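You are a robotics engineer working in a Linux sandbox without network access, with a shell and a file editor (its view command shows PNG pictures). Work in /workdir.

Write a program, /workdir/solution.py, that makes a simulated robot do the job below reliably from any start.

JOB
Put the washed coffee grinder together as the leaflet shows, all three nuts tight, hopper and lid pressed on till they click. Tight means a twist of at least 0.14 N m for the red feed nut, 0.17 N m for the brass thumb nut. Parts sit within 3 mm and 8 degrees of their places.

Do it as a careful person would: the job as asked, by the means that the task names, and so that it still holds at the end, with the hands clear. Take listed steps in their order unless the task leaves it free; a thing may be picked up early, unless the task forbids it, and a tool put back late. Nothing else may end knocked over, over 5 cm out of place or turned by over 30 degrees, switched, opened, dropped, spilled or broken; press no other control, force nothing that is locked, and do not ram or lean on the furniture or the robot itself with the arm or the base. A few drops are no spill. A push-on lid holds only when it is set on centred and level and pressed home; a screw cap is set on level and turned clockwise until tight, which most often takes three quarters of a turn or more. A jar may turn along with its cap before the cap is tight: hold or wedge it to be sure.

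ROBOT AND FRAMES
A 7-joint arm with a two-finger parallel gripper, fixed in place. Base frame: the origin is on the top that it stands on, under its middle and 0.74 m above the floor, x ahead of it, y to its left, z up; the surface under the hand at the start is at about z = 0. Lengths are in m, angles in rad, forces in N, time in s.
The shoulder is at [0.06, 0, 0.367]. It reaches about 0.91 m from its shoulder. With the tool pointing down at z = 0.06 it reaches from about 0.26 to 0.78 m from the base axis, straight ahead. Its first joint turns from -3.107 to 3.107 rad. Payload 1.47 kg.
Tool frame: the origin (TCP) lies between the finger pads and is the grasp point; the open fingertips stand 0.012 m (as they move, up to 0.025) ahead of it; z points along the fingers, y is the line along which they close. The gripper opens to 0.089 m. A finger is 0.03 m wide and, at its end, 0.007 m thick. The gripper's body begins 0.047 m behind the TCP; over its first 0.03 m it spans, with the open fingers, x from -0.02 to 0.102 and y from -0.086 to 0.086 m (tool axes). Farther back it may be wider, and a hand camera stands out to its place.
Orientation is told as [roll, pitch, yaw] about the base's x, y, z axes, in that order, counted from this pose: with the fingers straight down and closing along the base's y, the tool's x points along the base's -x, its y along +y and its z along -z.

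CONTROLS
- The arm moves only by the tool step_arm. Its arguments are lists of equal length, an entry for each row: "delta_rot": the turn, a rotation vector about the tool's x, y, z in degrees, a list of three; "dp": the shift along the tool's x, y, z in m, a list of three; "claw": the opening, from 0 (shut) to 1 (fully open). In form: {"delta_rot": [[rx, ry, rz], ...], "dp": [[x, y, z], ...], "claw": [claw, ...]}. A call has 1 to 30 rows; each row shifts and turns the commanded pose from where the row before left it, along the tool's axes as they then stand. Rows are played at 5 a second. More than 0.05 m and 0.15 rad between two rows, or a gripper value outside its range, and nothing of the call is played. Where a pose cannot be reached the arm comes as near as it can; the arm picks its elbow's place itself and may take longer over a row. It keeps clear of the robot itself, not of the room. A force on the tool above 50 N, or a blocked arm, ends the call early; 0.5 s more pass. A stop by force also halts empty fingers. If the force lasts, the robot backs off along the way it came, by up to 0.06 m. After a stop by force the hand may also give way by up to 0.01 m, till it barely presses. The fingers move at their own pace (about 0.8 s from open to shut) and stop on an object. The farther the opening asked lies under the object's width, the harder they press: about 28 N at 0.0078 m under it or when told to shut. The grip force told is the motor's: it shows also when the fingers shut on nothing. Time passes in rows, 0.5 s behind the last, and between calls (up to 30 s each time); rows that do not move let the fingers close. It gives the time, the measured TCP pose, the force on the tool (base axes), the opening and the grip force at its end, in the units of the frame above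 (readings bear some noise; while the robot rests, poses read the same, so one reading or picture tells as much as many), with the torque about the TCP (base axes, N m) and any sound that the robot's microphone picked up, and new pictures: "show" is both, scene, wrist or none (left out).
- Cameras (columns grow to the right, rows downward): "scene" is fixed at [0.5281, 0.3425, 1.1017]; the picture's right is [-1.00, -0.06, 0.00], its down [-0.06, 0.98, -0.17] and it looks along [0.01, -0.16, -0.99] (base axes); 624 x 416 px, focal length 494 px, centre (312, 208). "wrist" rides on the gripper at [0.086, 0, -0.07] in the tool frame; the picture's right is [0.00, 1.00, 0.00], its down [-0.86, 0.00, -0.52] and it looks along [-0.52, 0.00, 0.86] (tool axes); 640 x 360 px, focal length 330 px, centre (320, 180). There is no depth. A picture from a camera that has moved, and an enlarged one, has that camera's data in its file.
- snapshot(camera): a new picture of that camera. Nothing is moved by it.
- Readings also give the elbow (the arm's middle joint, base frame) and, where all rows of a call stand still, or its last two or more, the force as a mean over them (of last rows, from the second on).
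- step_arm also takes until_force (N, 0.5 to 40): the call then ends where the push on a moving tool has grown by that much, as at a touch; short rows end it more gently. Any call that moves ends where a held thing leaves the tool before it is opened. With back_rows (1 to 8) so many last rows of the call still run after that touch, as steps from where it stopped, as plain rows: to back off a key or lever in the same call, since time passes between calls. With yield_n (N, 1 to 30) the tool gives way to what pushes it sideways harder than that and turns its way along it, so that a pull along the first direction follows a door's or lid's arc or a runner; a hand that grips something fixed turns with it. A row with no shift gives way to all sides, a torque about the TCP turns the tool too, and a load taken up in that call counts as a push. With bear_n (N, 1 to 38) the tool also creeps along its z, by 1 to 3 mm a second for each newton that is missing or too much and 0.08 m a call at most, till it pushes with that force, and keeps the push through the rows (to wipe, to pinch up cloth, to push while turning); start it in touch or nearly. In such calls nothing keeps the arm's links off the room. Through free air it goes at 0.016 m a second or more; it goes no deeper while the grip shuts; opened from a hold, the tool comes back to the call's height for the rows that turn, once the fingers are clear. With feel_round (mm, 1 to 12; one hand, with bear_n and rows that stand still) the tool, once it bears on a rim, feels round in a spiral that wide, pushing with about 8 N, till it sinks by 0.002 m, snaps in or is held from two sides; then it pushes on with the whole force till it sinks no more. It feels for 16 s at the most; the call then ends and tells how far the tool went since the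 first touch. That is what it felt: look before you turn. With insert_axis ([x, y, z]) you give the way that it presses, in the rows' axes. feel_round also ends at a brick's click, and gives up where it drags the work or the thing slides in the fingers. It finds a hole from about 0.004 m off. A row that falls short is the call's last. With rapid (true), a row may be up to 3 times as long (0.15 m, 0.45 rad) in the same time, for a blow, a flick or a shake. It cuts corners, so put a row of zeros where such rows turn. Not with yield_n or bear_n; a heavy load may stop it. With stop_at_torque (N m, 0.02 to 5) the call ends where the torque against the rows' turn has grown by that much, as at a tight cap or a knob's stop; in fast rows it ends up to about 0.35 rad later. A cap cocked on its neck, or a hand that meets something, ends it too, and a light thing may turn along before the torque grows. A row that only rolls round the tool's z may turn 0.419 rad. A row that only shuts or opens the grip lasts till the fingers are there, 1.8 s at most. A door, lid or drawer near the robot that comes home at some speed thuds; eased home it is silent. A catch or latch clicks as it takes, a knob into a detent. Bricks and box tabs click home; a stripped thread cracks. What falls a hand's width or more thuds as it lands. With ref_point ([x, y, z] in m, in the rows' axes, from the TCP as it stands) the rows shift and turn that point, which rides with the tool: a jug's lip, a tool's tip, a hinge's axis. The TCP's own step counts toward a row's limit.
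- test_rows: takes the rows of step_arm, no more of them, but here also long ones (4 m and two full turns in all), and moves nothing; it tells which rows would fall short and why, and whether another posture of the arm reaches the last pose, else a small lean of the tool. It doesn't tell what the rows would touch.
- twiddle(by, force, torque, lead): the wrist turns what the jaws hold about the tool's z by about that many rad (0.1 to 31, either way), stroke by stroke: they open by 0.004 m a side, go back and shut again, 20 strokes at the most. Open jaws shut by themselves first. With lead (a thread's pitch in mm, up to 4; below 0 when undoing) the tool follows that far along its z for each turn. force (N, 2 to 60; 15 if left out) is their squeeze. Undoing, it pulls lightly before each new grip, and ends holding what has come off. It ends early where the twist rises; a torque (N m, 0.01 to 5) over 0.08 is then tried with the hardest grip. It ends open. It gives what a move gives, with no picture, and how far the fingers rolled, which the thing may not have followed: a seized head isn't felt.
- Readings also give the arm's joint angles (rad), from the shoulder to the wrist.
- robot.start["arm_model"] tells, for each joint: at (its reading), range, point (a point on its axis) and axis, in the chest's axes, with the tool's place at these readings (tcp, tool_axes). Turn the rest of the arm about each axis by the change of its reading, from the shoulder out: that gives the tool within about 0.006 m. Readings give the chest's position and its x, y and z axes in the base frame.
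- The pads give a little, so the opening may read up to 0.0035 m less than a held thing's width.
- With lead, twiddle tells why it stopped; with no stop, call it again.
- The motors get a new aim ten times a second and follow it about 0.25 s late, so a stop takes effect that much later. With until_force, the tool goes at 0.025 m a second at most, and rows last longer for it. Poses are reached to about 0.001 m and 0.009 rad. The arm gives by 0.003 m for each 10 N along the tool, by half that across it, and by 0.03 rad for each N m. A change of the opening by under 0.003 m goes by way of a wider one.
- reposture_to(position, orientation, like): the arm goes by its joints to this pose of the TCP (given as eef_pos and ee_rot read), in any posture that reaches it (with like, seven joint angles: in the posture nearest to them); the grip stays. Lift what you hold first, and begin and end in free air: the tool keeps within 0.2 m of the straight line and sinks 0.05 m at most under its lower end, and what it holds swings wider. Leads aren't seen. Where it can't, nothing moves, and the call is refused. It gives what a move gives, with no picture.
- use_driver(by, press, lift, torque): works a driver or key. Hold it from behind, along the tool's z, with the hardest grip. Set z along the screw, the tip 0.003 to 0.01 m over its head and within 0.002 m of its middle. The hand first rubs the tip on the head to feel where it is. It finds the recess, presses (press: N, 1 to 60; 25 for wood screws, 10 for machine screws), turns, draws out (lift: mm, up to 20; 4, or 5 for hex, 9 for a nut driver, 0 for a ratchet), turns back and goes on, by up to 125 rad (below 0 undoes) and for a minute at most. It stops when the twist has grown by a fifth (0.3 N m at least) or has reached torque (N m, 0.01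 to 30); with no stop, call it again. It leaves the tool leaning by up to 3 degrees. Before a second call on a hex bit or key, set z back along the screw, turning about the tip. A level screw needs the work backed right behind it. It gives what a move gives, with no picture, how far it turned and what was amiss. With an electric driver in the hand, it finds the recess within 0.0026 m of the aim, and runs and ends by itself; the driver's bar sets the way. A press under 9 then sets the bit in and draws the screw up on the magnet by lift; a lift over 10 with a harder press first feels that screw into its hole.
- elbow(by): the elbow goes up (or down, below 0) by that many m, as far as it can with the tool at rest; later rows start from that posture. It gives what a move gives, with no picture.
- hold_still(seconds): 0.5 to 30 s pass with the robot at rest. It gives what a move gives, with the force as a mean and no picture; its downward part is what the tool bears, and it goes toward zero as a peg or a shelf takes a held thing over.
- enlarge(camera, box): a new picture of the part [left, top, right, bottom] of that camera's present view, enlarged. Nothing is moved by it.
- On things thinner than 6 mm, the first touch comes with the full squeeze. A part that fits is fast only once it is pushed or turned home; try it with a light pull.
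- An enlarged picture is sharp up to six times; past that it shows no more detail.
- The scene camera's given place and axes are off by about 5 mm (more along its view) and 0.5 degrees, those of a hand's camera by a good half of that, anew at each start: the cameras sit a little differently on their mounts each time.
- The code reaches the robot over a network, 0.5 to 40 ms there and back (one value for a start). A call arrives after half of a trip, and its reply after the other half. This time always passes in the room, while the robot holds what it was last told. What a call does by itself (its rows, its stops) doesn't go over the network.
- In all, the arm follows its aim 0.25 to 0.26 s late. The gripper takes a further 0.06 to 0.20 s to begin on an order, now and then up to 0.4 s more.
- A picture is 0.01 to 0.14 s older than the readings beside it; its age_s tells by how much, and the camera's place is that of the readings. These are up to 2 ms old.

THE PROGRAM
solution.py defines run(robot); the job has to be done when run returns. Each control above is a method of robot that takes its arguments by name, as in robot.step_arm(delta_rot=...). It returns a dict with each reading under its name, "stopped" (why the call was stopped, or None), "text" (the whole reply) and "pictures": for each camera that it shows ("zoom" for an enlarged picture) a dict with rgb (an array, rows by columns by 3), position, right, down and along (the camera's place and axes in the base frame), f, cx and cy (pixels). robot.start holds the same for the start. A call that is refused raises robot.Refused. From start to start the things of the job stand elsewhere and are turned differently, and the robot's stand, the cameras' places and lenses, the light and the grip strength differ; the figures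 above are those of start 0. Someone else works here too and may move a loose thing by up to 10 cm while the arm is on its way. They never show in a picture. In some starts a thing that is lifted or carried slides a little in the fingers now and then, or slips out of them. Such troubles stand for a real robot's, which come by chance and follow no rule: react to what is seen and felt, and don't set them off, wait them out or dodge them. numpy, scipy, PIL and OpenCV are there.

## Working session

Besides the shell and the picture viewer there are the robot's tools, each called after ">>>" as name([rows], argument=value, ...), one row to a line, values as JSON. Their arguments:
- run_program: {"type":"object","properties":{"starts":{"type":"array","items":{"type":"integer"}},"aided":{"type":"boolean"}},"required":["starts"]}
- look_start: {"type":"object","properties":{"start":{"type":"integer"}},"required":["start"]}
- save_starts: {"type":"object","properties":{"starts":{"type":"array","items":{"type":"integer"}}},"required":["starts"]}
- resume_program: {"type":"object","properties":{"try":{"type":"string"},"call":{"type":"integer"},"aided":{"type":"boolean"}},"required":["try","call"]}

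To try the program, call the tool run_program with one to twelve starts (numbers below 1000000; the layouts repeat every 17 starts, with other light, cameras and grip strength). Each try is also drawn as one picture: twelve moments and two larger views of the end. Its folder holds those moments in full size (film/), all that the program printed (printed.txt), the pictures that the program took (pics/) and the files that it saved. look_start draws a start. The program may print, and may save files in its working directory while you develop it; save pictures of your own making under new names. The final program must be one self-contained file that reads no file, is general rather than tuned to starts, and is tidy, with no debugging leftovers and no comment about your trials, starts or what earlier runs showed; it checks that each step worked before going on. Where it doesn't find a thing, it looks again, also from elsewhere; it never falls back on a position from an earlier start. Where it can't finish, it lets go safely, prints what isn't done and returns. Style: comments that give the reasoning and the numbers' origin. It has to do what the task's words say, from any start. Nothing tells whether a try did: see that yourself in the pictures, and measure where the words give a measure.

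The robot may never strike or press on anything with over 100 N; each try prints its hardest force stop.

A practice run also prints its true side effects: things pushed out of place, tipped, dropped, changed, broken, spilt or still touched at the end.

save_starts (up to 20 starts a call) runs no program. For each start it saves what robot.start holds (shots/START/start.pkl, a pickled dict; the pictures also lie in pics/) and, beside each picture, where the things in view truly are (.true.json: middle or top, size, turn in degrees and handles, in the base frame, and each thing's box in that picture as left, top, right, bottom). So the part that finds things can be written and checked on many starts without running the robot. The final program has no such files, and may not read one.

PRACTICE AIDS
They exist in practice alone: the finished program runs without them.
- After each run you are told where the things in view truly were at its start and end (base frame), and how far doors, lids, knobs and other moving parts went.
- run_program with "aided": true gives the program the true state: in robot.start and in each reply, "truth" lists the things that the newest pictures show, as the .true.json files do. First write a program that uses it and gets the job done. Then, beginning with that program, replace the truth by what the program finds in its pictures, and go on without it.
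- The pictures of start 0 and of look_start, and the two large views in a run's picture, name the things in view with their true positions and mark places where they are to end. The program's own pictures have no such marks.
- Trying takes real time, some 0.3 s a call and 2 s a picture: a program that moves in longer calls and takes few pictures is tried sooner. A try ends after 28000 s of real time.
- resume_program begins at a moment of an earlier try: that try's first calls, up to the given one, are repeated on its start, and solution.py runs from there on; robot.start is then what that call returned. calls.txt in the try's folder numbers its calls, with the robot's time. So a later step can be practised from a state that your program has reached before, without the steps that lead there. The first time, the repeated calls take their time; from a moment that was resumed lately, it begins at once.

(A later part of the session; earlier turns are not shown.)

```bash
cd /workdir; cat src/k_fit.py; cat src/c_parts.py
```

```text
# ---------------------------------------------------------------- fitting

PITCH = 1.25  # mm; the threads are M8
THREAD = 7.5 * MM  # how high over its seat a nut rests on its thread's start
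TIGHT = 0.22  # N m: the 0.14 and 0.17 asked for, and the wrist's noise of 0.02 on top
SEATED = 2 * MM  # the job allows 3 mm, and a picture tells a height to about 1 mm
ATTEMPTS = 10
# Radii and angles of a spiral with 0.6 mm between its steps and between its
# turns, which is less than the holes' play, out to 2.6 mm.
SPIRAL = [(0.6 * MM * np.sqrt(k / np.pi), 2 * np.sqrt(k * np.pi)) for k in range(60)]
GIVE = 0.15 * MM  # by which the arm yields sideways to each newton


def excess(kind, T, place):
    """How much higher a part stands anywhere than it may till it is screwed or pressed home."""
    allowed = SEATED + THREAD * (kind.shape in THREADED) + 3 * MM * (kind.shape in CLICKING)
    return apply(T - place, kind.shape.points)[:, 2].max() - allowed


class Assembly(Handling):
    """Fits the parts one by one."""

    def goal_for(self, place, over=0.0):
        """The tool pose that has the held part that high over its place."""
        return shifted(self.base @ place @ inv(self.held.pose), UP * over)

    def placing(self, seat):
        # The grasp was chosen with room to spare, but no part lies quite as planned.
        place = self.best_placing(self.held, seat, least=-0.5 * MM)
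        if place is None:
            raise Trouble("it cannot go on from this grip")
        return place

    def bring(self, seat):
        """Brings the held part just over its stud, shaft or socket. Returns its place."""
        kind, arm = self.held.kind, self.arm
        over = max(kind.entry + 0.025, BASE.height + 0.015 - seat[2, 3])
        place = self.placing(seat)
        self.go(self.goal_for(place, over), then=self.goal_for(place))
        if not self.base_stayed():
            self.measure_base()
            place = self.placing(seat)
            self.go(self.goal_for(place, over), then=self.goal_for(place))
        arm.move(self.goal_for(place, kind.entry + 0.025), step=0.02)
        before = self.held.pose
        if not self.look_in_hand():
            raise Trouble("it does not lie in the fingers as it did")
        if not close(before, self.held.pose, 2 * MM, 0.04):
            place = self.placing(seat)
            self.go(self.goal_for(place, kind.entry + 0.025))
        arm.move(self.goal_for(place, kind.entry + 2 * MM), step=0.01)
        if not arm.settle(self.goal_for(place, kind.entry + 2 * MM)):
            raise Trouble("the hand does not come to rest over its place")
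        return place

    def feel_for_hole(self):
        """Rubs the held part round in a spiral till it sinks; tells whether it did.
        The spiral gives way to side pushes of over 3 N, as 5 N shift the base."""
        arm, part = self.arm, self.arm.tool @ self.held.pose
        middle = pose(part[:3, 3] + (arm.aim - arm.tool)[:3, 3])
        grip, level = inv(middle) @ arm.aim, arm.tool[2, 3]
        for radius, angle in SPIRAL:
            # A part that is not round also rocks, by as much at 70 mm from its axis.
            rock = radius / 0.07 * np.sin(1.7 * angle) * (self.held.kind.period > 0)
            goal = middle @ flat(radius * np.cos(angle), radius * np.sin(angle), rock) @ grip
            arm.play([at_height(goal, arm.tool[2, 3] - 2.2 * MM)] * 3)  # some 5 N
            push, twist = arm.force * [1, 1, 0], arm.torque[2]
            if arm.tool[2, 3] < level - 1.2 * MM:  # a rim gives by 0.5 mm at the most
                arm.move(shifted(arm.aim, GIVE * push))
                return True
            middle = shifted(middle, 1.5 * GIVE * push * max(1 - 3 / max(norm(push), 1e-6), 0))
            middle = middle @ flat(0, 0, 0.05 * (twist - np.clip(twist, -0.15, 0.15)))
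        arm.move(at_height(middle @ grip, level))
        return False

    def slide_on(self, place):
        """Lowers the held part with a light push, to its place, its thread or its
        catch. The studs have a shoulder to stick on, besides their ends. Tells
        whether it went on freely."""
        arm, shape = self.arm, self.held.kind.shape
        goal = self.goal_for(place, THREAD * (shape in THREADED))[2, 3]
        if shape is LID:
            # Its tapered plug falls into place from here, with no push on the hopper.
            arm.lower(goal + 2.5 * MM, force=2, step=MM)
            return True
        # The plate is only 1.2 mm high in the middle while one end rests on a shoulder.
        enough = {PLATE: 0.6 * MM, HOPPER: 4 * MM}.get(shape, 1.5 * MM)
        for attempt in range(8):
            arm.lower(goal - 4 * MM, force=6)
            self.feel_grip()
            short = arm.tool[2, 3] - goal
            if short < enough:
                return attempt == 0
            if not self.feel_for_hole():
                break
        # Up to 7 mm may be a slide in the fingers; the picture afterwards tells.
        if short > 7 * MM:
            raise Trouble("it sticks %.0f mm short of its place" % (short / MM))
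        return False

    def press_home(self):
        """Presses the hopper's rim or the lid's knob with the fingertips till it
        clicks, or with 25 N. Let go, the part is free to snap down."""
        arm, part = self.arm, self.fitted[-1]
        opening = 46 * MM * (part.kind.shape is HOPPER)  # the tips are 7 mm thick
        top = part.kind.shape.height + tip_reach(opening)
        touch = hand(apply(self.base @ part.pose, (0, 0, top)), bearing_of(self.base))
        over, near = shifted(touch, 0.025 * UP), shifted(touch, 6 * MM * UP)
        arm.grip(opening)
        self.go(over)
        arm.move(near, step=5 * MM)
        arm.settle(near)
        snaps = arm.heard.count("snap")
        arm.lower(touch[2, 3] - 0.01, force=1.5, step=0.5 * MM)
        # 3 N sideways on the knob pop the hopper's catch. Held back, the tool creeps
        # outward by 0.45 of that, so it is aimed inward and gives way to the rest.
        way, aims = -UP - 0.45 * rot(UP * bearing_of(touch))[:, 0], [arm.aim]
        while arm.heard.count("snap") == snaps and arm.force[2] < 25 and len(aims) < 40:
            aims.append(shifted(arm.aim, 0.6 * MM * way + GIVE * arm.force * [1, 1, 0]))
            arm.play(aims[-1:] * 3)
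        arm.play(aims[::-1] + straight(aims[0], at_height(aims[0], over[2, 3])))

    def reseat_hopper(self):
        """A push on the lid does not latch the hopper under it, so that is lifted
        by its wall and set home anew. 24 mm over its foot, the fingertips leave
        the pads clear of the lid's rim."""
        arm, hopper = self.arm, self.fitted[-2]
        width = hopper.kind.grips[0].width
        over_foot = 24 * MM + tip_reach(width)
        grasp = hand(apply(self.base @ hopper.pose, (0, 0, over_foot)), bearing_of(self.base))
        over = shifted(grasp, HOVER * UP)
        arm.opening = width + SPARE
        self.go(over)
        arm.settle(over)
        if not arm.lower(grasp[2, 3], force=3, step=4 * MM):
            arm.settle(grasp)
            arm.grip(width - SQUEEZE)
            arm.move(shifted(arm.aim, 0.02 * UP), step=4 * MM)
            arm.lower(grasp[2, 3] - 6 * MM, force=6)
            arm.grip(width + LOOSE)
        arm.move(at_height(arm.aim, over[2, 3]), step=0.02)

    def latch(self, shape):
        """Sees to it that the part's catch holds, and any under it."""
        needed = CLICKING.index(shape) + 1
        if self.arm.catches() < needed:
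            self.press_home()
        if self.arm.catches() < needed and shape is LID:
            self.reseat_hopper()
        if self.arm.catches() < needed:
            raise Trouble("it has not clicked home")

    def see_on_seat(self, kind, place):
        """The pose of the part on its stud, shaft or socket, at whatever height;
        None if it is not there."""
        shape, goal = kind.shape, self.base @ place
        give = [0.5 * MM, 0.5 * MM, 1.5 * MM, 0.01, 0.01, 0.05 * (kind.period > 0)]
        pictures = [self.eyes.hand_view(apply(goal, shape.points))]
        guesses = [shifted(goal, UP * z * MM) for z in (0, 4, 8)]
        T, share = best_fit(shape, guesses, pictures, give, blockers=self.grinder())
        if share < 0.65 or excess(kind, T, place) > 0:
            middle = apply(goal, shape.weight) + UP * kind.entry / 2
            pictures = self.close_ups(middle, max(shape.radius, (kind.entry + shape.height) / 2))
            guesses = [shifted(goal, UP * z) for z in np.arange(0, kind.entry, 3 * MM)]
            other, more = best_fit(shape, guesses, pictures, give, blockers=self.grinder())
            if more > SURE:
                return other
        return T if share > SURE else None

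    def confirm(self, kind, place):
        """Notes the part as fitted if it is seen on its seat, its thread or its catch."""
        T = self.see_on_seat(kind, place)
        if T is None:
            self.measure_base()  # it may have been pushed
            T = self.see_on_seat(kind, place)
        if T is None:
            self.lost[kind] = (self.base @ place)[:3, 3]
            raise Trouble("it is not to be seen on its seat")
        if excess(kind, T, place) > 0:
            self.loose.append(Thing(kind, T))
            raise Trouble("it sits %.0f mm too high" % ((T - place)[2, 3] / MM))
        self.fitted.append(Thing(kind, at_height(place, T[2, 3])))

    def rise_over(self, kind, place):
        """Straight up, till the fingertips are clear of the part and the studs."""
        top = max(place[2, 3] + kind.shape.height + THREAD, BASE.height * (kind.shape is SLEEVE))
        self.arm.move(at_height(self.arm.aim, top + 0.042), step=0.02)

    def put_on(self, kind, seat):
        self.fetch(kind, seat)
        place = self.bring(seat)
        freely = self.slide_on(place)
        self.release(LOOSE)
        self.rise_over(kind, place)
        self.confirm(kind, place)
        if not freely:
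            self.measure_base()

    def recover(self, kind, seat):
        """After a trouble: gets the hand clear and empty, and finds what fell."""
        arm, held = self.arm, self.held
        if held is None:
            return
        where = arm.tool @ held.pose
        with contextlib.suppress(Slipped):
            arm.grip(held.grip.width - SQUEEZE)  # a stop may have halted the fingers
        if arm.width > arm.opening + 3 * MM:
            if apart(where, self.base) < 0.1:
                arm.move(at_height(arm.aim, max(arm.aim[2, 3], 0.2)), step=5 * MM, until_force=15)
            return self.set_down(held.kind.seats[0])
        self.held, self.lost[held.kind] = None, where[:3, 3]
        if held.kind is kind and apart(where, self.base @ seat) < 0.03:
            self.confirm(kind, seat)  # it may have fallen into place
        else:
            self.look_for(held.kind)

    def screw_down(self, nut):
        """One go at a nut that sits on its thread. Tells whether the twist rose."""
        arm, grip, seat = self.arm, nut.kind.grips[0], nut.kind.seats[0]
        over_foot = grip.tips + tip_reach(grip.width)
        goal = hand(apply(self.base @ nut.pose, (0, 0, over_foot)), bearing_of(self.base))
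        arm.opening = grip.width + SPARE
        self.go(shifted(goal, 0.025 * UP))
        arm.settle(shifted(goal, 0.025 * UP))
        if arm.lower(goal[2, 3], step=4 * MM):
            raise Trouble("the fingers met something on the way down")
        arm.settle(goal)
        joint = arm.joints[6]
        # The hand follows the thread whether the nut does or not, so it ends
        # before the fingertips reach what the nut sits on.
        while (left := arm.tool[2, 3] - (seat[2, 3] + over_foot - 3 * MM)) > 0.3 * MM:
            arm.special("twiddle", by=min(WHOLE * left / MM / PITCH, 30), torque=TIGHT, lead=PITCH)
            if arm.stopped or arm.reply["fingers rolled"] < 1:
                break
        tight = "torque asked for" in arm.stopped
        arm.opening = arm.width
        self.rise_over(nut.kind, nut.pose)
        arm.unwind(joint)
        return tight

    def tighten(self):
        """Screws the last fitted nut down till it is tight on its seat. One that
        stays tight a little higher is taken, up to what the job allows."""
        for allowed in np.linspace(SEATED, 2.9 * MM, 4):
            nut = self.fitted[-1]
            seat = at_height(nut.pose, nut.kind.seats[0][2, 3])
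            tight = self.screw_down(nut)
            self.fitted.pop()
            self.confirm(nut.kind, seat)
            if tight and self.fitted[-1].pose[2, 3] - seat[2, 3] < allowed:
                return
        raise Trouble("it does not get tight on its seat")

    def fit_part(self, kind, seat):
        count = len(self.fitted)
        for attempt in range(ATTEMPTS):
            try:
                if attempt:
                    self.recover(kind, seat)
                if len(self.fitted) == count:
                    self.put_on(kind, seat)
                if kind.shape in THREADED:
                    self.tighten()
                if kind.shape in CLICKING:
                    self.latch(kind.shape)
                return
            except Trouble as trouble:
                print("%s: %s" % (kind.name, trouble))
        raise Trouble("the %s would not go on" % kind.name)

    def leave(self):
        """Lets go of anything held and takes the hand well clear."""
        try:
            if self.held:
                self.recover(self.held.kind, self.held.kind.seats[0])
        finally:
            if self.held:
                self.put_down(0, steady=False)  # on whatever is under it
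            self.go(self.home())


def run(robot):
    job = Assembly(robot)
    steps = [(kind, seat) for kind in STEPS for seat in kind.seats]
    try:
        job.unfold()
        job.survey()
        job.calibrate()
        while steps:
            job.fit_part(*steps[0])
            print("fitted: %s" % steps.pop(0)[0].name)
    except Trouble as trouble:
        print("stopped: %s" % trouble)
    try:
        job.leave()
    except Trouble as trouble:
        print("while leaving: %s" % trouble)
    if steps:
        print("not done: %s" % ", ".join(kind.name for kind, _ in steps))
    else:
        print("the grinder is assembled")
# ------------------------------------------------------------------ parts
# Sizes are in mm, measured in close pictures from the hand camera. Each part's
# origin is under its axis, at its foot. The base's x runs through its studs,
# and its pocket is on the -y side.

def stud(x, top):
    return Lathe([(0, 68, 0), (3.92, 68, 0), (3.92, top - 1.2, 0), (3.0, top), (0, top)], x)


def tube(radius, bore, height, outer_chamfer, inner_chamfer):
    return Lathe([(bore, 0), (radius, 0), (radius, height - outer_chamfer),
                  (radius - outer_chamfer, height), (bore + inner_chamfer, height),
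                  (bore, height - inner_chamfer, 0)])


def square_hole(height):
    return box(-4.85, 4.85, -4.85, 4.85, -1, height, cut=True)


def stud_holes(radius, height):
    return [Lathe([(0, 0), (radius, 0, 0), (radius, height), (0, height)], x, cut=True)
            for x in (-60, 60)]


def vane(turn):
    corners = np.array([(-23.9, -1, 0), (23.9, -1, 0), (23.9, 1, 0), (-23.9, 1, 0)])
    return Prism((corners @ rot(UP * turn).T)[:, :2], 1, 8.6)


BASE = Shape(
    box(-79.2, 79.2, -44.35, 54.1, 0, 65.2),  # as its rounded edges appear
    Lathe([(26.5, 68, 0), (29.9, 68, 0), (29.9, 81.4, 0), (29.5, 81.8), (26.5, 81.8)]),
    stud(-60, 136.2), stud(60, 136.2), stud(0, 122.1), box(-4.43, 4.43, -4.43, 4.43, 68, 107.3),
    box(-17.7, 17.7, -57.8, -44, 34, 55.7), box(-12.55, 12.55, -54.6, -48.5, 36, 55.7, cut=True))
CHUTE_SIDE = [(18.25, 18), (18.25, 32.2), (-1.6, 32.2), (-19.6, 14.1), (-19.6, 0), (-13.7, 0),
              (4.3, 18)]
CHUTE = Shape(
    Prism(CHUTE_SIDE, 11.1, 13.8, along_x=True), Prism(CHUTE_SIDE, -13.8, -11.1, along_x=True),
    Prism([(18.25, 18), (18.25, 20.9), (2.4, 20.9), (-19.6, 0.3), (-13.7, 0), (4.3, 18)],
          -11.1, 11.1, along_x=True),
    box(-11.9, 11.9, 11.85, 16.7, 0, 19))
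SWEEPER = Shape(Lathe([(0, 0), (24.7, 0), (24.7, 2.9), (10.5, 2.9), (10.5, 20), (0, 20)]),
                vane(np.pi / 4), vane(-np.pi / 4), square_hole(20))
CONE = Shape(Lathe([(0, 0), (15.25, 0), (15.25, 7.6), (9.7, 18), (0, 18)]), square_hole(18))
RED_NUT = Shape(tube(10.76, 4.3, 19, 0.9, 0.7))
SLEEVE = Shape(tube(8.93, 4.62, 20, 0.5, 0.4))
CARRIER = Shape(
    Lathe([(19.1, 0), (29.05, 0), (29.05, 21.9), (24.36, 21.9), (24.36, 11.4), (19.1, 11.4)]),
    box(-5.2, 5.2, 23, 35, 11.4, 21.9, cut=True), box(-5.2, 5.2, -35, -23, 11.4, 21.9, cut=True),
    box(27, 71.6, -11.8, 11.8, 7.9, 17.5), box(-71.6, -27, -11.8, 11.8, 7.9, 17.5),
    *[Lathe([(0, 17.5, 0), (8.7, 17.5, 0), (8.7, 34), (0, 34)], x) for x in (-60, 60)],
    *stud_holes(4.67, 34))
RING_BURR = Shape(Lathe([(16, 0, 0), (22.45, 0), (22.45, 21.8), (18.9, 21.8), (13.9, 6)]),
                  box(-3.5, 3.5, 21, 28.1, 2.5, 8.8), box(-3.5, 3.5, -28.1, -21, 2.5, 8.8))
PLATE = Shape(
    Lathe([(17.3, 0), (29, 0), (29, 5), (21.4, 5), (21.4, 21.8), (17.9, 21.8), (17.3, 20.8, 0)]),
    box(27, 71.9, -11.9, 11.9, 0, 5.2), box(-71.9, -27, -11.9, 11.9, 0, 5.2),
    *stud_holes(4.53, 5.2))
BRASS_NUT = Shape(Lathe([(4.17, 0, 0), (8.5, 0), (8.5, 4.9, 0), (12.4, 4.9), (12.4, 15),
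                         (11.4, 16), (4.97, 16), (4.17, 15.2, 0)]))
SCALE_RING = Shape(tube(28, 22.33, 13, 0.7, 1.1))
HOPPER = Shape(Lathe([(13.6, 0), (17, 0), (17, 10, 0), (22, 10), (22, 14), (28.1, 30, 0),
                      (28.1, 68), (25.1, 68), (25.1, 30, 0), (13.6, 14)]))
LID = Shape(Lathe([(0, 0), (23, 0), (24.5, 7.2, 0), (28.96, 7.2), (28.96, 11), (7.95, 12, 0),
                   (9.3, 24.2), (7.54, 26), (0, 26)]))
# The leaflet is a board that leans back by 30 degrees over a flat foot, its
# lower edge at -y. Only its face's edges show well.
LEAFLET = Shape(Prism([(-96.5, 1), (-94, 0), (56.5, 262), (54, 264)], -210, 210, along_x=True),
                box(-210, 210, -94, 96.5, 0, 1))
FACE = np.array([(-210, -96.5, 1), (210, -96.5, 1), (210, 54, 264), (-210, 54, 264)])
LEAFLET.creases = np.vstack([line(a, b, 5) for a, b in zip(FACE, np.roll(FACE, 1, 0))])


ANY_WAY = np.arange(24) * WHOLE / 24
ACROSS, ALONG = np.array([0, HALF]), np.array([QUARTER, -QUARTER])
ASKEW = np.add.outer(ACROSS, [-0.55, -0.3, 0, 0.3, 0.55]).ravel()  # as far as the arms allow


class Grip:
    """One way to hold a part, in mm: how wide it is there, and how high over
    its foot the fingertips end and the pads bear. ways are the hand's
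    headings, from the part's x."""

    def __init__(self, width, tips, bears, ways=ANY_WAY):
        self.width, self.tips, self.bears, self.ways = width * MM, tips * MM, bears * MM, ways


class Kind:
    """What there is to know about one kind of part; lengths are given in mm.

    core: the radius of its widest round patch, seen from above
    period: the turn after which it looks the same; 0 if it is round
    hue: log(red / blue) and log(red / green), less those of the table
    grips: the first is for fitting it, any others for fetching it
    seats: its places on the base, as (x, y, z of its foot)
    entry: how high over its seat it meets its stud, shaft or socket
    lies: the other ways in which it can come to rest (those in which its centre
        of gravity is lowest), in degrees about its x, or about its x and y"""

    def __init__(self, name, shape, core, period, hue, grips=(), seats=(), entry=0, lies=()):
        self.name, self.shape, self.period, self.grips = name, shape, period, grips
        self.hue, self.core, self.entry = np.array(hue), core * MM, entry * MM
        self.seats = [pose(np.array(seat) * MM) for seat in seats]
        self.rests = [set_on(shape, pose(axes=rot(np.radians(np.r_[turn, 0, 0][:3]))))
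                      for turn in (0,) + tuple(lies)]


def foot_of(shape, T):
    return apply(T, shape.points)[:, 2].min()


def set_on(shape, T):
    """The pose, raised or lowered till the shape touches the table."""
    return shifted(T, -UP * foot_of(shape, T))


REVERSIBLE = (RED_NUT, SLEEVE, SCALE_RING)  # alike at both ends
THREADED, CLICKING = (RED_NUT, BRASS_NUT), (HOPPER, LID)
GRINDER = Kind("grinder base", BASE, 62, WHOLE, (0.3, 0.16))
STEPS = [  # in the leaflet's order
    Kind("grounds chute", CHUTE, 17, WHOLE, (0.23, 0.12),
         [Grip(27.6, 20, 27, ALONG), Grip(37, 2, 16, ACROSS)], [(0, -66, 38)], 18,
         [135, -85, 180, (0, 90), (0, -90)]),
    Kind("grounds sweeper", SWEEPER, 25, QUARTER, (0.45, 0.2),
         [Grip(21, 10, 18), Grip(49.4, 1.5, 2)], [(0, 0, 70)], 52, [130, 180]),
    Kind("cone burr", CONE, 15, QUARTER, (0.05, 0.03),
         [Grip(30.5, 1.5, 6.5)], [(0, 0, 90)], 32, [118, 180, 90]),
    Kind("red feed nut", RED_NUT, 11, 0, (0.93, 0.7),
         [Grip(21.5, 4, 13)], [(0, 0, 108)], 14, [90]),
    Kind("spacer sleeve", SLEEVE, 9, 0, (0.21, 0.11),
         [Grip(17.9, 5, 14)], [(-60, 0, 70), (60, 0, 70)], 66, [90]),
    Kind("burr carrier", CARRIER, 29, HALF, (0.3, 0.13),
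         [Grip(57.5, 6, 15, ASKEW)], [(0, 0, 82)], 46, [149, 180, 90]),
    Kind("ring burr", RING_BURR, 23, HALF, (0.1, 0.06),
         [Grip(45, 12, 19)], [(0, 0, 94)], 34, [180, (0, 90)]),
    Kind("throat plate", PLATE, 29, HALF, (0.3, 0.15),
         [Grip(42.8, 7, 16), Grip(58, 1.5, 3, ASKEW)], [(0, 0, 116)], 20, [180, 114]),
    Kind("brass thumb nut", BRASS_NUT, 12.4, 0, (1.2, 0.33),
         [Grip(24.8, 4, 12)], [(-60, 0, 121.5), (60, 0, 121.5)], 15, [180, 90, 51]),
    Kind("orange scale ring", SCALE_RING, 28, 0, (0.8, 0.38),
         [Grip(56, 2, 9)], [(0, 0, 121.5)], 17, [90]),
    Kind("bean hopper", HOPPER, 28, 0, (0.45, 0.21),
         [Grip(56.2, 40, 54)], [(0, 0, 128.5)], 10, [73, 90, 180]),
    Kind("grinder lid", LID, 29, 0, (0.32, 0.16),
         [Grip(18.6, 13.5, 23), Grip(57.9, 3, 9)], [(0, 0, 189.5)], 7, [145, 180])]
```

```bash
cd /workdir; cat src/d_arm.py src/f_room.py
```

```text
# -------------------------------------------------------------------- arm

SHOULDER = np.array([0.06, 0.0, 0.367])
HAND_DOWN = np.diag([1.0, -1.0, -1.0])  # fingers down, camera towards +x
ZERO_TURN = np.diag([-1.0, 1.0, -1.0])  # tool axes at roll = pitch = yaw = 0
FULL_WIDTH = 0.089
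MAX_TWIST = 2.3  # the last joint ends at 3.1 rad, and the elbow's swing takes up to 0.7
# Past a quarter turn of the third joint, the upper arm tips over backwards as
# the hand goes out, and the elbow cannot come up again.
MAX_SWING = 0.85
MAX_RECLINE = 0.92  # with the upper arm farther back, the forearm folds onto the shoulder
ROW_SHIFT, ROW_TURN = 0.045, 0.14  # just under what a row allows
LEVER = 0.3  # about a link's length: it weighs a turn against a shift


def hand(place, heading, lean=0.0):
    """A tool pose: the camera's side faces the heading, and with a lean
    above 0 the fingers point towards that side."""
    return pose(place, rot(UP * heading) @ HAND_DOWN @ rot([0, lean, 0]))


def bearing_of(T):
    return np.arctan2(T[1, 3], T[0, 3] - SHOULDER[0])


def stance(T):
    """A tool pose as the arm sees it: bearing, radius, height, the twist of
    the wrist, and the lean about the tool's x and y."""
    (x, y, z), bearing = T[:3, 3], bearing_of(T)
    down = T[:3, :3].T @ -UP
    axis = np.cross(down, UP)
    lean = axis * np.arctan2(norm(axis), down[2]) / max(norm(axis), 1e-12)
    heading = yaw_of(T[:3, :3] @ rot(lean).T)
    return np.array([bearing, np.hypot(x - SHOULDER[0], y), z,
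                     wrap(heading - bearing), lean[0], lean[1]])


def from_stance(s):
    bearing, radius, z, twist = s[:4]
    place = (SHOULDER[0] + radius * np.cos(bearing), radius * np.sin(bearing), z)
    return hand(place, bearing + twist) @ pose(axes=rot([s[4], s[5], 0]))


def arc(A, B):
    """Rows from A to B round the shoulder, never winding the wrist past its stop."""
    a, b = stance(A), stance(B)
    d, middle = b - a, (a + b) / 2
    if abs(d[3]) > 1 and norm(middle[4:]) > 0.4:
        # Leaning, a long roll would sweep the hand through the line of the forearm.
        upright = from_stance(np.r_[middle[:4], 0, 0])
        return arc(A, upright) + arc(upright, B)
    shift = norm([d[0] * max(a[1], b[1]), d[1], d[2]])
    turn = abs(d[0] + d[3]) + norm(d[4:])
    n = int(np.ceil(max(shift / ROW_SHIFT, turn / ROW_TURN, abs(d[3]) / 0.25, 1e-6)))
    return [from_stance(a + d * k / n) for k in range(1, n + 1)]


def straight(A, B, step=ROW_SHIFT):
    shift, turn = B[:3, 3] - A[:3, 3], rotvec(inv(A) @ B)
    n = int(np.ceil(max(norm(shift) / step, norm(turn) / ROW_TURN, 1e-6)))
    return [pose(A[:3, 3] + shift * k / n, A[:3, :3] @ rot(turn * k / n))
            for k in range(1, n + 1)]


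def tip_reach(width):
    """How far the fingertips stand ahead of the TCP. They swing on 55 mm
    links, from 12 mm when open to 25 mm when nearly shut."""
    out = 0.0355 - (FULL_WIDTH - width) / 2
    return np.sqrt(0.055 ** 2 - out ** 2) - 0.030


def is_bent(q):
    """Whether the wrist is bent downward. If not, it may flip over as the hand turns."""
    return q[5] > 0.15 and abs(q[4]) < 1.45


def is_tangled(q):
    """Whether the wrist has flipped over, or the elbow has got far aside."""
    return (q[5] < 0 and abs(q[4]) > QUARTER) or abs(q[2]) > MAX_SWING + 0.35


class Chain:
    """The arm's joints, and its links as balls."""
    # For the links after joints 2 to 6: x, y, z and radius in mm, in the base
    # frame with all joints at zero, from the arm's outline in scene pictures.
    LINKS = [[(60, 65, 470, 48), (60, 0, 550, 48)],
             [(112, 25, 660, 48), (60, 0, 600, 46)],
             [(112, -70, 660, 52), (50, -65, 690, 48), (40, -62, 735, 46), (35, 0, 810, 44)],
             [(35, 0, 850, 42), (35, -55, 910, 35), (35, -62, 1002, 36)],
             [(35, 15, 1002, 54), (-41, 0, 990, 45), (-41, 0, 1060, 42)]]

    def __init__(self, start):
        model = start["arm_model"]
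        chest = pose(start["chest position"], np.array(start["chest axes"]).T)
        self.at, self.range = np.array(model["at"]), np.array(model["range"])
        self.points = apply(chest, model["point"])
        self.axes = np.array([chest[:3, :3] @ a / norm(a) for a in model["axis"]])
        self.tool = chest @ pose(model["tcp"], np.array(model["tool_axes"]).T)
        self.links = [np.c_[apply(inv(T), link[:, :3]), link[:, 3]] for T, link in zip(
            self.frames(np.zeros(7))[1:], (np.array(link) * MM for link in self.LINKS))]

    def frames(self, q):
        """How each link has moved since the model was given."""
        frames = [np.eye(4)]
        for point, axis, angle in zip(self.points, self.axes, q - self.at):
            R = rot(axis * angle)
            frames.append(frames[-1] @ pose(point - R @ point, R))
        return np.array(frames[1:])

    def balls(self, q):
        return np.vstack([np.c_[apply(T, link[:, :3]), link[:, 3]]
                          for T, link in zip(self.frames(q)[1:], self.links)])

    def motion(self, q):
        """The tool's pose, and its Jacobian with the turns weighed by LEVER."""
        frames = self.frames(q)
        T, turns = frames[-1] @ self.tool, frames[:, :3, :3]
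        axes = (turns @ self.axes[..., None])[..., 0]
        points = (turns @ self.points[..., None])[..., 0] + frames[:, :3, 3]
        return T, np.vstack([np.cross(axes, T[:3, 3] - points).T, LEVER * axes.T])

    def is_easy(self, q, spare=0.0):
        """Whether the shoulder and the elbow are that far short of getting stuck."""
        return (q[1] > 0.2 * spare - MAX_RECLINE and abs(q[2]) < MAX_SWING
                and q[3] < self.range[3, 1] - 0.1 * spare)

    def is_nimble(self, q):
        """With the hand in line with the forearm, the tool may hardly follow sideways.
        Elsewhere a radian of the joints moves it by 50 mm or more, whichever way."""
        return np.linalg.svd(self.motion(q)[1], compute_uv=False)[-1] > 0.028

    def solve(self, goal, q, swings):
        """Joint angles for the pose, by the smallest steps from q, or None. The
        joints' ends are spared, and the elbow is never quite straight."""
        low, high = self.range[:, 0] + 0.05, self.range[:, 1] - 0.05
        low[3] = 0.55
        for _ in range(25):
            T, J = self.motion(q)
            error = np.r_[goal[:3, 3] - T[:3, 3], LEVER * rotvec(goal @ inv(T))]
            if norm(error) < 0.5 * MM:
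                return q
            J[:, 2] *= swings
            step = np.linalg.solve(J.T @ J + 1e-4 * np.eye(7), J.T @ error)
            q = np.clip(q + step * min(1, 0.4 / np.abs(step).max()), low, high)
        return None

    def posture(self, goal):
        """Joint angles for the pose with the elbow straight up, or None."""
        bearing, _, _, twist = stance(goal)[:4]
        return self.solve(goal, np.array([bearing, 0.3, 0, 1.8, 0, 1, -twist]), swings=False)

    def follow(self, path, q, swings, spare=0.0):
        """The joint angles along the poses, as far as they can be followed. With the
        third joint free to swing, they are within 0.03 rad of those that the robot takes."""
        postures = []
        for T in path:
            if q is None or (q := self.solve(T, q, swings)) is None or not self.is_easy(q, spare):
                break
            postures.append(q)
        return postures

    def swing(self, T, q, angle):
        """Postures that turn the third joint towards that angle with the tool at T. The
        joints move straight from one to the next, so steps of 0.35 rad keep it within 6 mm."""
        postures = []
        for third in np.linspace(q[2], angle, int(abs(angle - q[2]) / 0.35) + 2)[1:]:
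            last, q = q, self.solve(T, q + (third - q[2]) * np.r_[-1, 0, 1, 0, 0, 0, 0], False)
            if q is None or np.abs(q - last).max() > 0.8 or q[1] < min(last[1], 0.2 - MAX_RECLINE):
                break
            postures.append(q)
        return postures


class Arm:
    """The robot's controls, in poses of the base frame."""

    def __init__(self, robot):
        self.robot, self.chain, self.heard = robot, Chain(robot.start), ""
        self.note(robot.start)
        self.aim, self.opening = self.tool, FULL_WIDTH

    def note(self, reply):
        turn = Rotation.from_euler("xyz", reply["ee_rot"]).as_matrix()
        self.tool = pose(reply["eef_pos"], turn @ ZERO_TURN)
        self.width, self.joints = reply["width"], np.array(reply["joint angles"])
        self.force = np.array(reply.get("mean force", reply["force"]))
        self.torque = np.array(reply["wrist_torque"])
        self.stopped = reply.get("stopped") or ""
        self.heard += reply.get("heard", "")
        self.reply = reply

    def call(self, control, **arguments):
        try:
            self.note(getattr(self.robot, control)(**arguments))
        except self.robot.Refused as refusal:
            raise Refusal("the robot refused: %s" % refusal) from None
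        if "left the tool" in self.stopped:
            self.aim = self.tool
            raise Slipped("it has slipped out of the fingers")

    def special(self, control, **arguments):
        """A control that moves the arm by itself, and leaves its aim where it ends."""
        self.call(control, **arguments)
        self.aim = self.tool

    def catches(self):
        """How many catches hold: they snap as they take, and pop as they let go."""
        return self.heard.count("snap") - self.heard.count("pop")

    def rest(self):
        self.call("hold_still", seconds=0.5)

    def can_play(self, path):
        """Asks the robot, which alone knows where it would be in its own way."""
        every = 1 + len(path) // 30
        try:
            return "would fall short" not in self.robot.test_rows(
                **self.rows(path[::-every][::-1]))
        except self.robot.Refused:
            return False

    def rows(self, path):
        steps = [inv(A) @ B for A, B in zip([self.aim] + path, path)]
        return dict(delta_rot=[np.degrees(rotvec(S)).tolist() for S in steps],
                    dp=[S[:3, 3].tolist() for S in steps],
                    claw=[self.opening / FULL_WIDTH] * len(steps))

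    def is_at(self, goal):
        # Pressing, the tool stays behind its aim by up to 1 mm for each newton.
        return close(goal, self.tool, (6 + norm(self.force)) * MM, 0.04)

    def play(self, path, **options):
        """Plays the poses as rows. Tells whether the tool got to the last one."""
        for k in range(0, len(path), 30):
            part = path[k:k + 30]
            self.call("step_arm", **self.rows(part), show="none", **options)
            if (not self.stopped and not self.is_at(part[-1]) and norm(self.force) < 5
                    and close(part[-1], self.tool, 0.025, 0.1)):
                # Rows are steps, so errors add up on a long way: one more makes them good.
                self.aim = self.tool
                self.call("step_arm", **self.rows(part[-1:] * 2), show="none", **options)
            # The aim stays as commanded, unless the call was cut short.
            if self.stopped or not self.is_at(part[-1]):
                self.aim = self.tool
                return False
            self.aim = part[-1]
        return True

    def move(self, goal, step=ROW_SHIFT, **options):
        return self.play(straight(self.aim, goal, step), **options)

    def lower(self, z, force=5.0, step=2 * MM):
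        """Straight down to that height or to a touch; tells whether it touched."""
        goal = at_height(self.aim, z)
        touched = not self.move(goal, step, until_force=force)
        if touched and apart(goal, self.tool) < 3 * MM:
            self.aim = at_height(goal, self.tool[2, 3])  # a touch leaves the aim on its line
        return touched

    def settle(self, goal):
        """The joints stick by up to 1 mm, so aim past the goal by what is missing.
        Tells whether the tool ends near it."""
        for _ in range(4):
            shift, turn = (goal - self.tool)[:3, 3], rotvec(goal @ inv(self.tool))
            if norm(shift[:2]) < 0.35 * MM and abs(shift[2]) < MM and norm(turn) < 0.006:
                break
            self.move(pose(self.aim[:3, 3] + 0.7 * shift, rot(0.7 * turn) @ self.aim[:3, :3]))
        return close(goal, self.tool, 3 * MM, 0.03)

    def reposture(self, goal, joints):
        angles = Rotation.from_matrix(goal[:3, :3] @ ZERO_TURN).as_euler("xyz")
        self.special("reposture_to", position=goal[:3, 3].tolist(), orientation=angles.tolist(),
                     like=joints.tolist())

    def swing_elbow(self, postures):
        """Goes through the postures with the hand in its place, as far as the robot will."""
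        here = self.aim
        with contextlib.suppress(Refusal):
            for joints in postures:
                self.reposture(here, joints)
                if np.abs(joints - self.joints).max() > 0.5:
                    break

    def unwind(self, joint):
        """Rolls the hand till the last joint is back at that angle."""
        by = joint - self.joints[6]
        rows = int(abs(by) / 0.4) + 1
        self.play([self.aim @ flat(0, 0, by * k / rows) for k in range(1, rows + 1)])

    def grip(self, opening):
        self.opening = float(np.clip(opening, 0, FULL_WIDTH))
        self.play([self.aim] * 4)

# ------------------------------------------------------------------- room

class Block:
    """Room that something takes up: a box at T from lo to hi, or the cylinder
    within it, less its bore. A slope cuts it down to a wedge that rises along its y."""

    def __init__(self, T, lo, hi, cylinder=False, bore=0.0, slope=None):
        lo, hi = np.array(lo), np.array(hi)
        self.frame = T @ pose((lo + hi) / 2)
        self.half, self.bore, self.slope = (hi - lo) / 2, bore, slope
        self.corner = self.half[:2].min() if cylinder else 0.0
        self.top = self.frame[2, 3] + np.abs(T[2, :3]) @ self.half

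    def distance(self, points):
        p = apply(inv(self.frame), points)
        q = np.abs(p) - self.half
        x, y = q[..., 0] + self.corner, q[..., 1] + self.corner
        side = np.hypot(np.maximum(x, 0), np.maximum(y, 0)) - self.corner
        if self.bore:
            side = np.maximum(side, self.bore - np.hypot(p[..., 0], p[..., 1]))
        distance = np.hypot(np.maximum(side, 0), np.maximum(q[..., 2], 0))
        if self.slope:
            rise = (p[..., 2] - self.slope * p[..., 1]) / np.hypot(1, self.slope)
            return np.maximum(distance, rise)
        return distance


def blocks_of(shape, T):
    if shape is LEAFLET:
        # 10 mm are added all round, for a place that is known from afar only.
        return [Block(T, (-0.22, -0.11, 0), (0.22, 0.048, 0.275), slope=275 / 158),
                Block(T, (-0.22, 0.048, 0), (0.22, 0.1, 0.275))]
    solids = [s for s in shape.solids if not s.cut]
    blocks = [Block(T, lump.min(0), lump.max(0), True, solid.profile[:, 0].min() * MM)
              if isinstance(solid, Lathe) else Block(T, lump.min(0), lump.max(0))
              for solid, lump in zip(solids, shape.lumps)]
    if shape is BASE:
        blocks.append(Block(T, (-0.08, -0.045, 0), (0.08, 0.055, 0.07)))
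    return blocks


# The robot's own stand, as the scene camera shows it: the plate, the round
# foot under it and the arm's column on it.
STAND = [Block(np.eye(4), (-0.13, -0.127, 0.065), (0.144, 0.222, 0.102)),
         Block(np.eye(4), (-0.12, -0.12, 0), (0.12, 0.12, 0.07), cylinder=True),
         Block(np.eye(4), (0.005, -0.055, 0.1), (0.115, 0.055, 0.42), cylinder=True)]

TABLE = Block(np.eye(4), (-2, -2, -1), (2, 2, 0))
# Any loose part may have been moved unseen, so the hand travels over the tallest.
CLUTTER = Block(np.eye(4), (-2, -2, 0), (2, 2, HOPPER.height))

# One finger as it hides things from the hand camera, 1 mm larger all round:
# its pad's face at y = 0, its tip at z = 0.
FINGER = Shape(box(-17, 17, -1, 8.5, -70, 1), box(-10, 10, 0, 14, -70, -6),
               box(-17, 17, 0, 36, -90, -32))


def fingers(tool, width):
    return [(FINGER, tool @ flat(0, 0, turn) @ pose((0, width / 2, tip_reach(width))))
            for turn in (0, HALF)]


def hand_balls(width):
    """The hand as balls (x, y, z, radius) in the tool frame, from side views of it."""
    # A finger, by (x, y out from its pad, z from its tip, radius) in mm. Its
    # outer link swings from 33 mm out to 46 mm as the hand shuts.
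    finger = [(x, y, z, 0) for x in range(-15, 16, 5) for y in (0, 7) for z in (0, -6, -13, -22)]
    finger += [(x, 7, z, 7) for x in (-9, 0, 9) for z in (-15, -24, -34)]
    shut = 1 - width / FULL_WIDTH
    link = np.linspace((10, -44), (33 + 13 * shut, -79 + 13 * shut), 5)
    finger += [(x, y, z, 10) for x in (-7, 7) for y, z in link]
    finger = np.array(finger) * MM + [0, width / 2, tip_reach(width), 0]
    body = [(x, y, -62, 15) for x in (-6, 13) for y in range(-36, 37, 18)]
    body += [(3, y, z, r) for y in (-24, 0, 24) for z, r in ((-85, 28), (-110, 31))]
    body += [(0, y, -135, 38) for y in (-12, 12)] + [(0, 0, -168, 54), (0, 0, -215, 55)]
    casing = [(-45, y, z, 13) for y in (-14, 0, 14) for z in (-90, -106)]  # on the hand's back
    camera = [(x, y, z, 14) for x, z in ((84, -73), (98, -78), (88, -86))
              for y in (-5, 5)] + [(68, 0, -95, 12), (50, 0, -106, 14)]
    return np.vstack([finger, finger * [1, -1, 1, 1], np.array(body + casing + camera) * MM])


def clearance(poses, balls, blocks):
    """The least gap between the balls, carried through the poses, and the blocks."""
    poses = np.array(poses)
    points = balls[:, :3] @ poses[:, :3, :3].transpose(0, 2, 1) + poses[:, None, :3, 3]
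    gap = 0.05  # more than this is of no interest
    for block in blocks:
        near = block.distance(poses[:, :3, 3]) < 0.2 + 0.15 * (block.half[2] > 0.1)
        if near.any():
            gap = min(gap, (block.distance(points[near]) - balls[:, 3]).min())
    return gap
```

```bash
cd /workdir; ls runs | tail -15; ls runs/041_start3; grep -n -i "force" runs/041_start3/log.txt | grep -i -n "stop\|50\." | head; cat dev/dbg.py
```

```text
040_start217
040_start218
040_start219
040_start220
040_start221
040_start222
040_start223
041_start0
041_start11
041_start13
041_start14
041_start15
041_start3
041_start4
041_start9
calls.txt
drop01.pkl
drop02.pkl
drop03.pkl
drop04.pkl
drop05.pkl
film.png
fit001.jpg
fit002.jpg
fit003.jpg
fit004.jpg
fit005.jpg
fit006.jpg
fit007.jpg
fit008.jpg
fit009.jpg
fit010.jpg
fit011.jpg
fit012.jpg
fit013.jpg
fit014.jpg
fit015.jpg
fit016.jpg
fit017.jpg
fit018.jpg
fit019.jpg
fit020.jpg
fit021.jpg
fit022.jpg
fit023.jpg
fit024.jpg
fit025.jpg
fit026.jpg
fit027.jpg
fit028.jpg
fit029.jpg
fit030.jpg
fit031.jpg
fit032.jpg
fit033.jpg
fit034.jpg
fit035.jpg
fit036.jpg
fit037.jpg
fit038.jpg
fit039.jpg
fit040.jpg
fit041.jpg
fit042.jpg
fit043.jpg
fit044.jpg
fit045.jpg
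fit046.jpg
fit047.jpg
fit048.jpg
fit049.jpg
fit050.jpg
fit051.jpg
fit052.jpg
fit053.jpg
fit054.jpg
fit055.jpg
fit056.jpg
fit057.jpg
fit058.jpg
fit059.jpg
fit060.jpg
fit061.jpg
fit062.jpg
fit063.jpg
fit064.jpg
fit065.jpg
fit066.jpg
fit067.jpg
fit067b.jpg
fit068.jpg
fit069.jpg
fit070.jpg
fit071.jpg
fit071b.jpg
fit072.jpg
fit072b.jpg
fit073.jpg
fit074.jpg
fit075.jpg
fit075b.jpg
fit076.jpg
fit077.jpg
fit078.jpg
fit079.jpg
fit080.jpg
fit081.jpg
fit082.jpg
fit083.jpg
fit084.jpg
fit085.jpg
fit086.jpg
fit087.jpg
fit088.jpg
fit088b.jpg
fit089.jpg
fit090.jpg
fit091.jpg
fit092.jpg
fit092b.jpg
fit093.jpg
fit093b.jpg
fit094.jpg
fit095.jpg
fit095b.jpg
fit096.jpg
fit097.jpg
fit098.jpg
fit099.jpg
fit099b.jpg
fit100.jpg
fit100b.jpg
fit101.jpg
fit101b.jpg
fit102.jpg
fit103.jpg
fit104.jpg
fit105.jpg
fit106.jpg
fit107.jpg
fit108.jpg
fit109.jpg
fit110.jpg
fit111.jpg
fit112.jpg
fit113.jpg
fit114.jpg
fit115.jpg
fit116.jpg
fit117.jpg
fit118.jpg
fit119.jpg
fit120.jpg
fit120b.jpg
fit121.jpg
fit122.jpg
fit123.jpg
fit124.jpg
fit124b.jpg
fit125.jpg
fit125b.jpg
fit126.jpg
fit127.jpg
fit128.jpg
fit129.jpg
fit130.jpg
fit131.jpg
fit132.jpg
fit133.jpg
fit134.jpg
fit135.jpg
fit136.jpg
fit137.jpg
fit137b.jpg
fit138.jpg
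fit139.jpg
fit140.jpg
fit141.jpg
fit141b.jpg
fit142.jpg
fit142b.jpg
fit143.jpg
fit143b.jpg
fit144.jpg
fit144b.jpg
fit145.jpg
fit145b.jpg
fit146.jpg
fit146b.jpg
fit147.jpg
fit147b.jpg
fit148.jpg
fit148b.jpg
fit149.jpg
fit149b.jpg
log.txt
mask011.jpg
mask1034.jpg
mask1161.jpg
mask1186.jpg
mask1200.jpg
mask1215.jpg
mask1242.jpg
mask1256.jpg
mask1293.jpg
mask1307.jpg
mask1322.jpg
mask1353.jpg
mask1367.jpg
mask1382.jpg
mask1413.jpg
mask1427.jpg
mask1442.jpg
mask1473.jpg
mask1487.jpg
mask1502.jpg
mask1533.jpg
mask1547.jpg
mask1562.jpg
mask617.jpg
mask631.jpg
mask644.jpg
mask657.jpg
mask671.jpg
mask689.jpg
mask702.jpg
mask720.jpg
printed.txt
solution.py
1:209:     > t1226.8 z 146.4 w 0.0 stopped in row 16: the force on the tool passed its limit at 50 N (the readings are from after the stop); the commanded pose is now the measured one {'stops so far': '1, the hardest at 50 N'}
2:210:brass thumb nut: the hand did not get there: stopped in row 16: the force on the tool passed its limit at 50 N (the readings are from after the stop); the commanded pose is now the measured one

# ---- dev only
import pickle,time,os,sys,builtins
_LOG=open('log.txt','w'); _T0=time.time()
def print(*a,**k): builtins.print(*a,file=_LOG,flush=True)
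np.set_printoptions(precision=2,suppress=True,linewidth=200,legacy="1.25")
_fit=fit; _best=best_fit; _N=[0]; _Q=[0]
def P6(T): return '%s r%s'%(T[:3,3]*1e3,np.degrees(rotvec(T)))
def overlay(pic,shape,T,bl,name):
    im=cv2.resize(pic.rgb,None,fx=1.5,fy=1.5,interpolation=cv2.INTER_CUBIC); im=(255*(im/255.)**0.75).astype('u1')
    _,uv,_=pic.trace(T,unblocked_edges(shape,T,pic.eye,[*bl,*pic.in_front]))
    for u in (uv+.5)*1.5-.5: cv2.circle(im,(int(u[0]*16),int(u[1]*16)),12,(0,255,0),-1,cv2.LINE_AA,4)
    cv2.imwrite(name,im[...,::-1],[1,88])
def _rep(who,shape,T,r,pictures,frame,blockers):
    _N[0]+=1; d=inv(frame if frame is not None else pose(T[:3,3])); D=d@r[0]@inv(T)@inv(d)
    print('   fit%d %s share %.2f delta %s'%(_N[0],who,r[1],P6(D)), 'tilt %.0f'%np.degrees(tilt_of(r[0])) if who=='examine' else '')
    for k,p in enumerate(pictures[-2:] if who in('examine','see_on_seat') else pictures[-1:]): overlay(p,shape,r[0],blockers,'fit%03d%s.jpg'%(_N[0],'b'*k))
def fit(shape,T,pictures,give,frame=None,blockers=(),*a,**k):
    r=_fit(shape,T,pictures,give,frame,blockers,*a,**k)
    who=sys._getframe(1).f_code.co_name
    if who not in('try_kind','find_leaflet','<genexpr>','measure','fit_mount','tried'): _rep(who,shape,T,r,pictures,frame,blockers)
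    return r
def best_fit(shape,guesses,pictures,give,**o):
    r=_best(shape,guesses,pictures,give,**o)
    if pictures and sys._getframe(1).f_code.co_name!='fit_in_hand': _rep(sys._getframe(1).f_code.co_name,shape,guesses[0],r,pictures,o.get('frame'),o.get('blockers',()))
    return r
def st(a,tag=''):
    print('  ',tag,'t%.0f'%a.reply['time_s'],'wall %.0f'%(time.time()-_T0),'#%d'%NCALL[0],'p',a.tool[:3,3]*1e3,'err',(a.tool-a.aim)[:3,3]*1e3,'w %.1f'%(a.width*1e3),'F',np.array(a.reply['force']),'tw %.1f lean %.1f q7 %.1f'%(stance(a.tool)[3],stance(a.tool)[5],a.joints[6]))
_note=Arm.note
KNOWN={'time_s','eef_pos','ee_rot','force','wrist_torque','width','gripper_force','joint angles','elbow','chest position','chest axes','stopped','text','pictures','truth','arm_model'}
NCALL=[0]
def note(self,r):
    x={k:v for k,v in r.items() if k not in KNOWN and 'mean' not in k and 'joints allow' not in k and 'stopped in' not in k}
    if (r.get('stopped') and 'as much as was asked' not in r['stopped']) or x: print('     > t%.1f'%r['time_s'],'z %.1f'%(r['eef_pos'][2]*1e3),'w %.1f'%(r['width']*1e3),(r.get('stopped') or '').replace('the force on the tool changed by as much as was asked; the commanded pose now lies on the row\'s line, as far along as the tool got','touch'),x or '')
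    return _note(self,r)
Arm.note=note
class Counted:
    def __init__(s,r): s._r=r
    def __getattr__(s,n):
        v=getattr(s._r,n)
        if n in('start','Refused'): return v
        def f(**k): NCALL[0]+=1; return v(**k)
        return f
def _wrap(cls,name,after):
    f=getattr(cls,name)
    def g(self,*a,**k):
        r=f(self,*a,**k); after(self,r,*a); return r
    setattr(cls,name,g)
def _part(j,tag):
    a=j.arm; print('   %s t%.0f'%(tag,a.reply['time_s']),P6(inv(j.base)@a.tool@j.held.pose),'F',np.array(a.reply['force']))
_wrap(Workplace,'survey',lambda j,r:(st(j.arm,'survey'),print('   base',P6(j.base),'parts',len(j.loose))))
_wrap(Workplace,'calibrate',lambda j,r:(st(j.arm,'calibrated'),print('   base',P6(j.base),'mount',P6(inv(j.eyes.told)@j.eyes.mount),j.eyes.scene_error*1e3)))
_lih=Handling.look_in_hand
def _l(self):
    b=self.held.pose; r=_lih(self); print('   in hand',r,'moved',P6(pose((self.held.pose-b)[:3,3],(self.held.pose@inv(b))[:3,:3]))); return r
Handling.look_in_hand=_l
_wrap(Handling,'pick',lambda j,r,*a:st(j.arm,'picked '+a[0].kind.name))
_wrap(Handling,'set_down',lambda j,r,*a:st(j.arm,'set down tilt %.0f'%np.degrees(tilt_of(j.loose[-1].pose))))
_wrap(Assembly,'bring',lambda j,r,*a:_part(j,'over'))
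_wrap(Assembly,'put_on',lambda j,r,*a:st(j.arm,'put on'))
_wrap(Assembly,'tighten',lambda j,r,*a:st(j.arm,'tight'))
_init=Workplace.__init__; JOB=[]
def _i(self,robot): _init(self,Counted(robot)); JOB.append(self)
Workplace.__init__=_i
_wrap(Arm,'lower',lambda a,r,*k:JOB[0].held and JOB[0].base is not None and apart(a.tool,JOB[0].base)<.12 and _part(JOB[0],'lowered'))
_rec=Assembly.recover
def _r(self,*a): st(self.arm,'recover'); return _rec(self,*a)
Assembly.recover=_r
_wrap(Assembly,'press_home',lambda j,r,*a:st(j.arm,'pressed'))
_wrap(Workplace,'measure_base',lambda j,r,*a:print('   base now',P6(j.base)))
_wrap(Workplace,'unfold',lambda j,r:len(j.table) and st(j.arm,'UNFOLDED'))
_wrap(Arm,'swing_elbow',lambda a,r,s:s and print('   swung to %.2f: %.2f room %.0f'%(s[-1][2],a.joints[2],1e3*JOB[0].arm_room([a.joints])),'err',(a.tool-_AIM[0])[:3,3]*1e3))
_se=Arm.swing_elbow; _AIM=[0]
def _s(a,s): _AIM[0]=a.aim; return _se(a,s)
Arm.swing_elbow=_s
_wrap(Workplace,'calibrate',lambda j,r:print('   wall',[(round(np.degrees(yaw_of(b.frame)),1),round(b.distance(np.zeros((1,3)))[0],3)) for b in j.walls()],'leaflet %.2f'%j.leaflet_score,P6(j.leaflet)))
_ffh=Assembly.feel_for_hole
def _f(self):
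    a=self.arm; tr=[]; pl=a.play
    def play(*k,**o):
        r=pl(*k,**o); T=inv(self.base)@a.tool@self.held.pose; tr.append('(%.1f,%.1f,%.1f|%.0f,%.0f,%.0f|%.2f)'%(*T[:3,3]*1e3,*(self.base[:3,:3].T@a.force),a.torque[2])); return r
    a.play=play
    try: r=_ffh(self)
    finally: del a.play
    print('   spiral',r,len(tr),' '.join(tr)); return r
Assembly.feel_for_hole=_f
_MIN=[1.0]; _n2=Arm.note
def note2(self,r):
    _n2(self,r)
    if JOB and JOB[0].leaflet is not None and len(JOB[0].table):
        room=JOB[0].arm_room([self.joints])
        if room<min(_MIN[0]-.003,.03): _MIN[0]=room; print('   ARM ROOM %.0f'%(room*1e3),'#%d'%NCALL[0],self.joints)
Arm.note=note2
_ma=Eyes.mask_arm
def _m(self,p):
    _ma(self,p); im=p.rgb.copy(); im[p.hidden>0,1]//=2; cv2.imwrite('mask%03d.jpg'%NCALL[0],cv2.resize(im,None,fx=.4,fy=.4,interpolation=cv2.INTER_AREA)[...,::-1])
Eyes.mask_arm=_m
_ti=Workplace.take_in
def _t(self,*a,**k):
    before={id(t):t.pose for t in self.loose}; r=_ti(self,*a,**k)
    for t in self.loose:
        if id(t) in before and apart(before[id(t)],t.pose)>.015: print('   MOVED',t.kind.name,before[id(t)][:2,3]*1e3,'->',t.pose[:2,3]*1e3,'#%d'%NCALL[0])
    return r
Workplace.take_in=_t
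_ph=Assembly.press_home
def _p(self):
    a=self.arm; tr=[]; pl=a.play
    def play(*k,**o):
        h=a.heard; r=pl(*k,**o); T=inv(self.base)@a.tool; tr.append('(%.1f,%.1f,%.1f|%.1f,%.1f,%.1f%s)'%(*T[:3,3]*1e3,*(self.base[:3,:3].T@a.force),' '+a.heard if a.heard!=h else '')); return r
    a.play=play
    try: _ph(self)
    finally: del a.play; print('   press',' '.join(tr[2:]))
Assembly.press_home=_p
_ho=Handling.holds
def _h(self,held):
    r=_ho(self,held)
    if not r: print('   width %.1f for %.1f'%(self.arm.width*1e3,held.grip.width*1e3))
    return r
Handling.holds=_h
_isat=Arm.is_at
def _ia(self,goal):
    r=_isat(self,goal)
    if not r: print('   OFF #%d'%NCALL[0],(self.tool-goal)[:3,3]*1e3,'%.3f'%norm(rotvec(inv(goal)@self.tool)),'F',self.force,self.joints)
    return r
Arm.is_at=_ia
_cu=Workplace.close_ups; _LAST=[[]]
def _c(self,*a,**k): _LAST[0]=_cu(self,*a,**k); return _LAST[0]
Workplace.close_ups=_c
_ex=Workplace.examine
def _e(self,kind,*g):
    r=_ex(self,kind,*g); T=r.pose if r else g[0]; _N[0]+=1
    print('   examined fit%d'%_N[0],kind.name,'None' if r is None else '',len(_LAST[0]),'pics',apply(T,kind.shape.weight)*1e3,'on base',apply(inv(self.base)@T,kind.shape.weight)[:2].round(3)*1e3,'tilt %.0f foot %.1f'%(np.degrees(tilt_of(T)),foot_of(kind.shape,T)*1e3),'t%.0f'%self.arm.reply['time_s'])
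    for k,p in enumerate(_LAST[0]): overlay(p,kind.shape,T,self.standing(r),'fit%03d%s.jpg'%(_N[0],'b'*k))
    return r
Workplace.examine=_e
_pc=Handling.push_clear
def _pp(self,t):
    b=t.pose; _pc(self,t); st(self.arm,'PUSHED %s by %s'%(t.kind.name,(t.pose-b)[:2,3]*1e3))
Handling.push_clear=_pp
_sr=Workplace.safe_rows
def _s2(self,path):
    r=_sr(self,path)
    if r<2<len(path): print('   rows',r,'of',len(path),self.arm.joints,'room %.0f'%(1e3*self.arm_room([self.arm.joints])))
    return r
Workplace.safe_rows=_s2
_call=Arm.call
def _cl(a,control,**k):
    try: _call(a,control,**k)
    except Refusal as e: print('   REFUSED',control,a.joints,k.get('like'),e); raise
Arm.call=_cl
```

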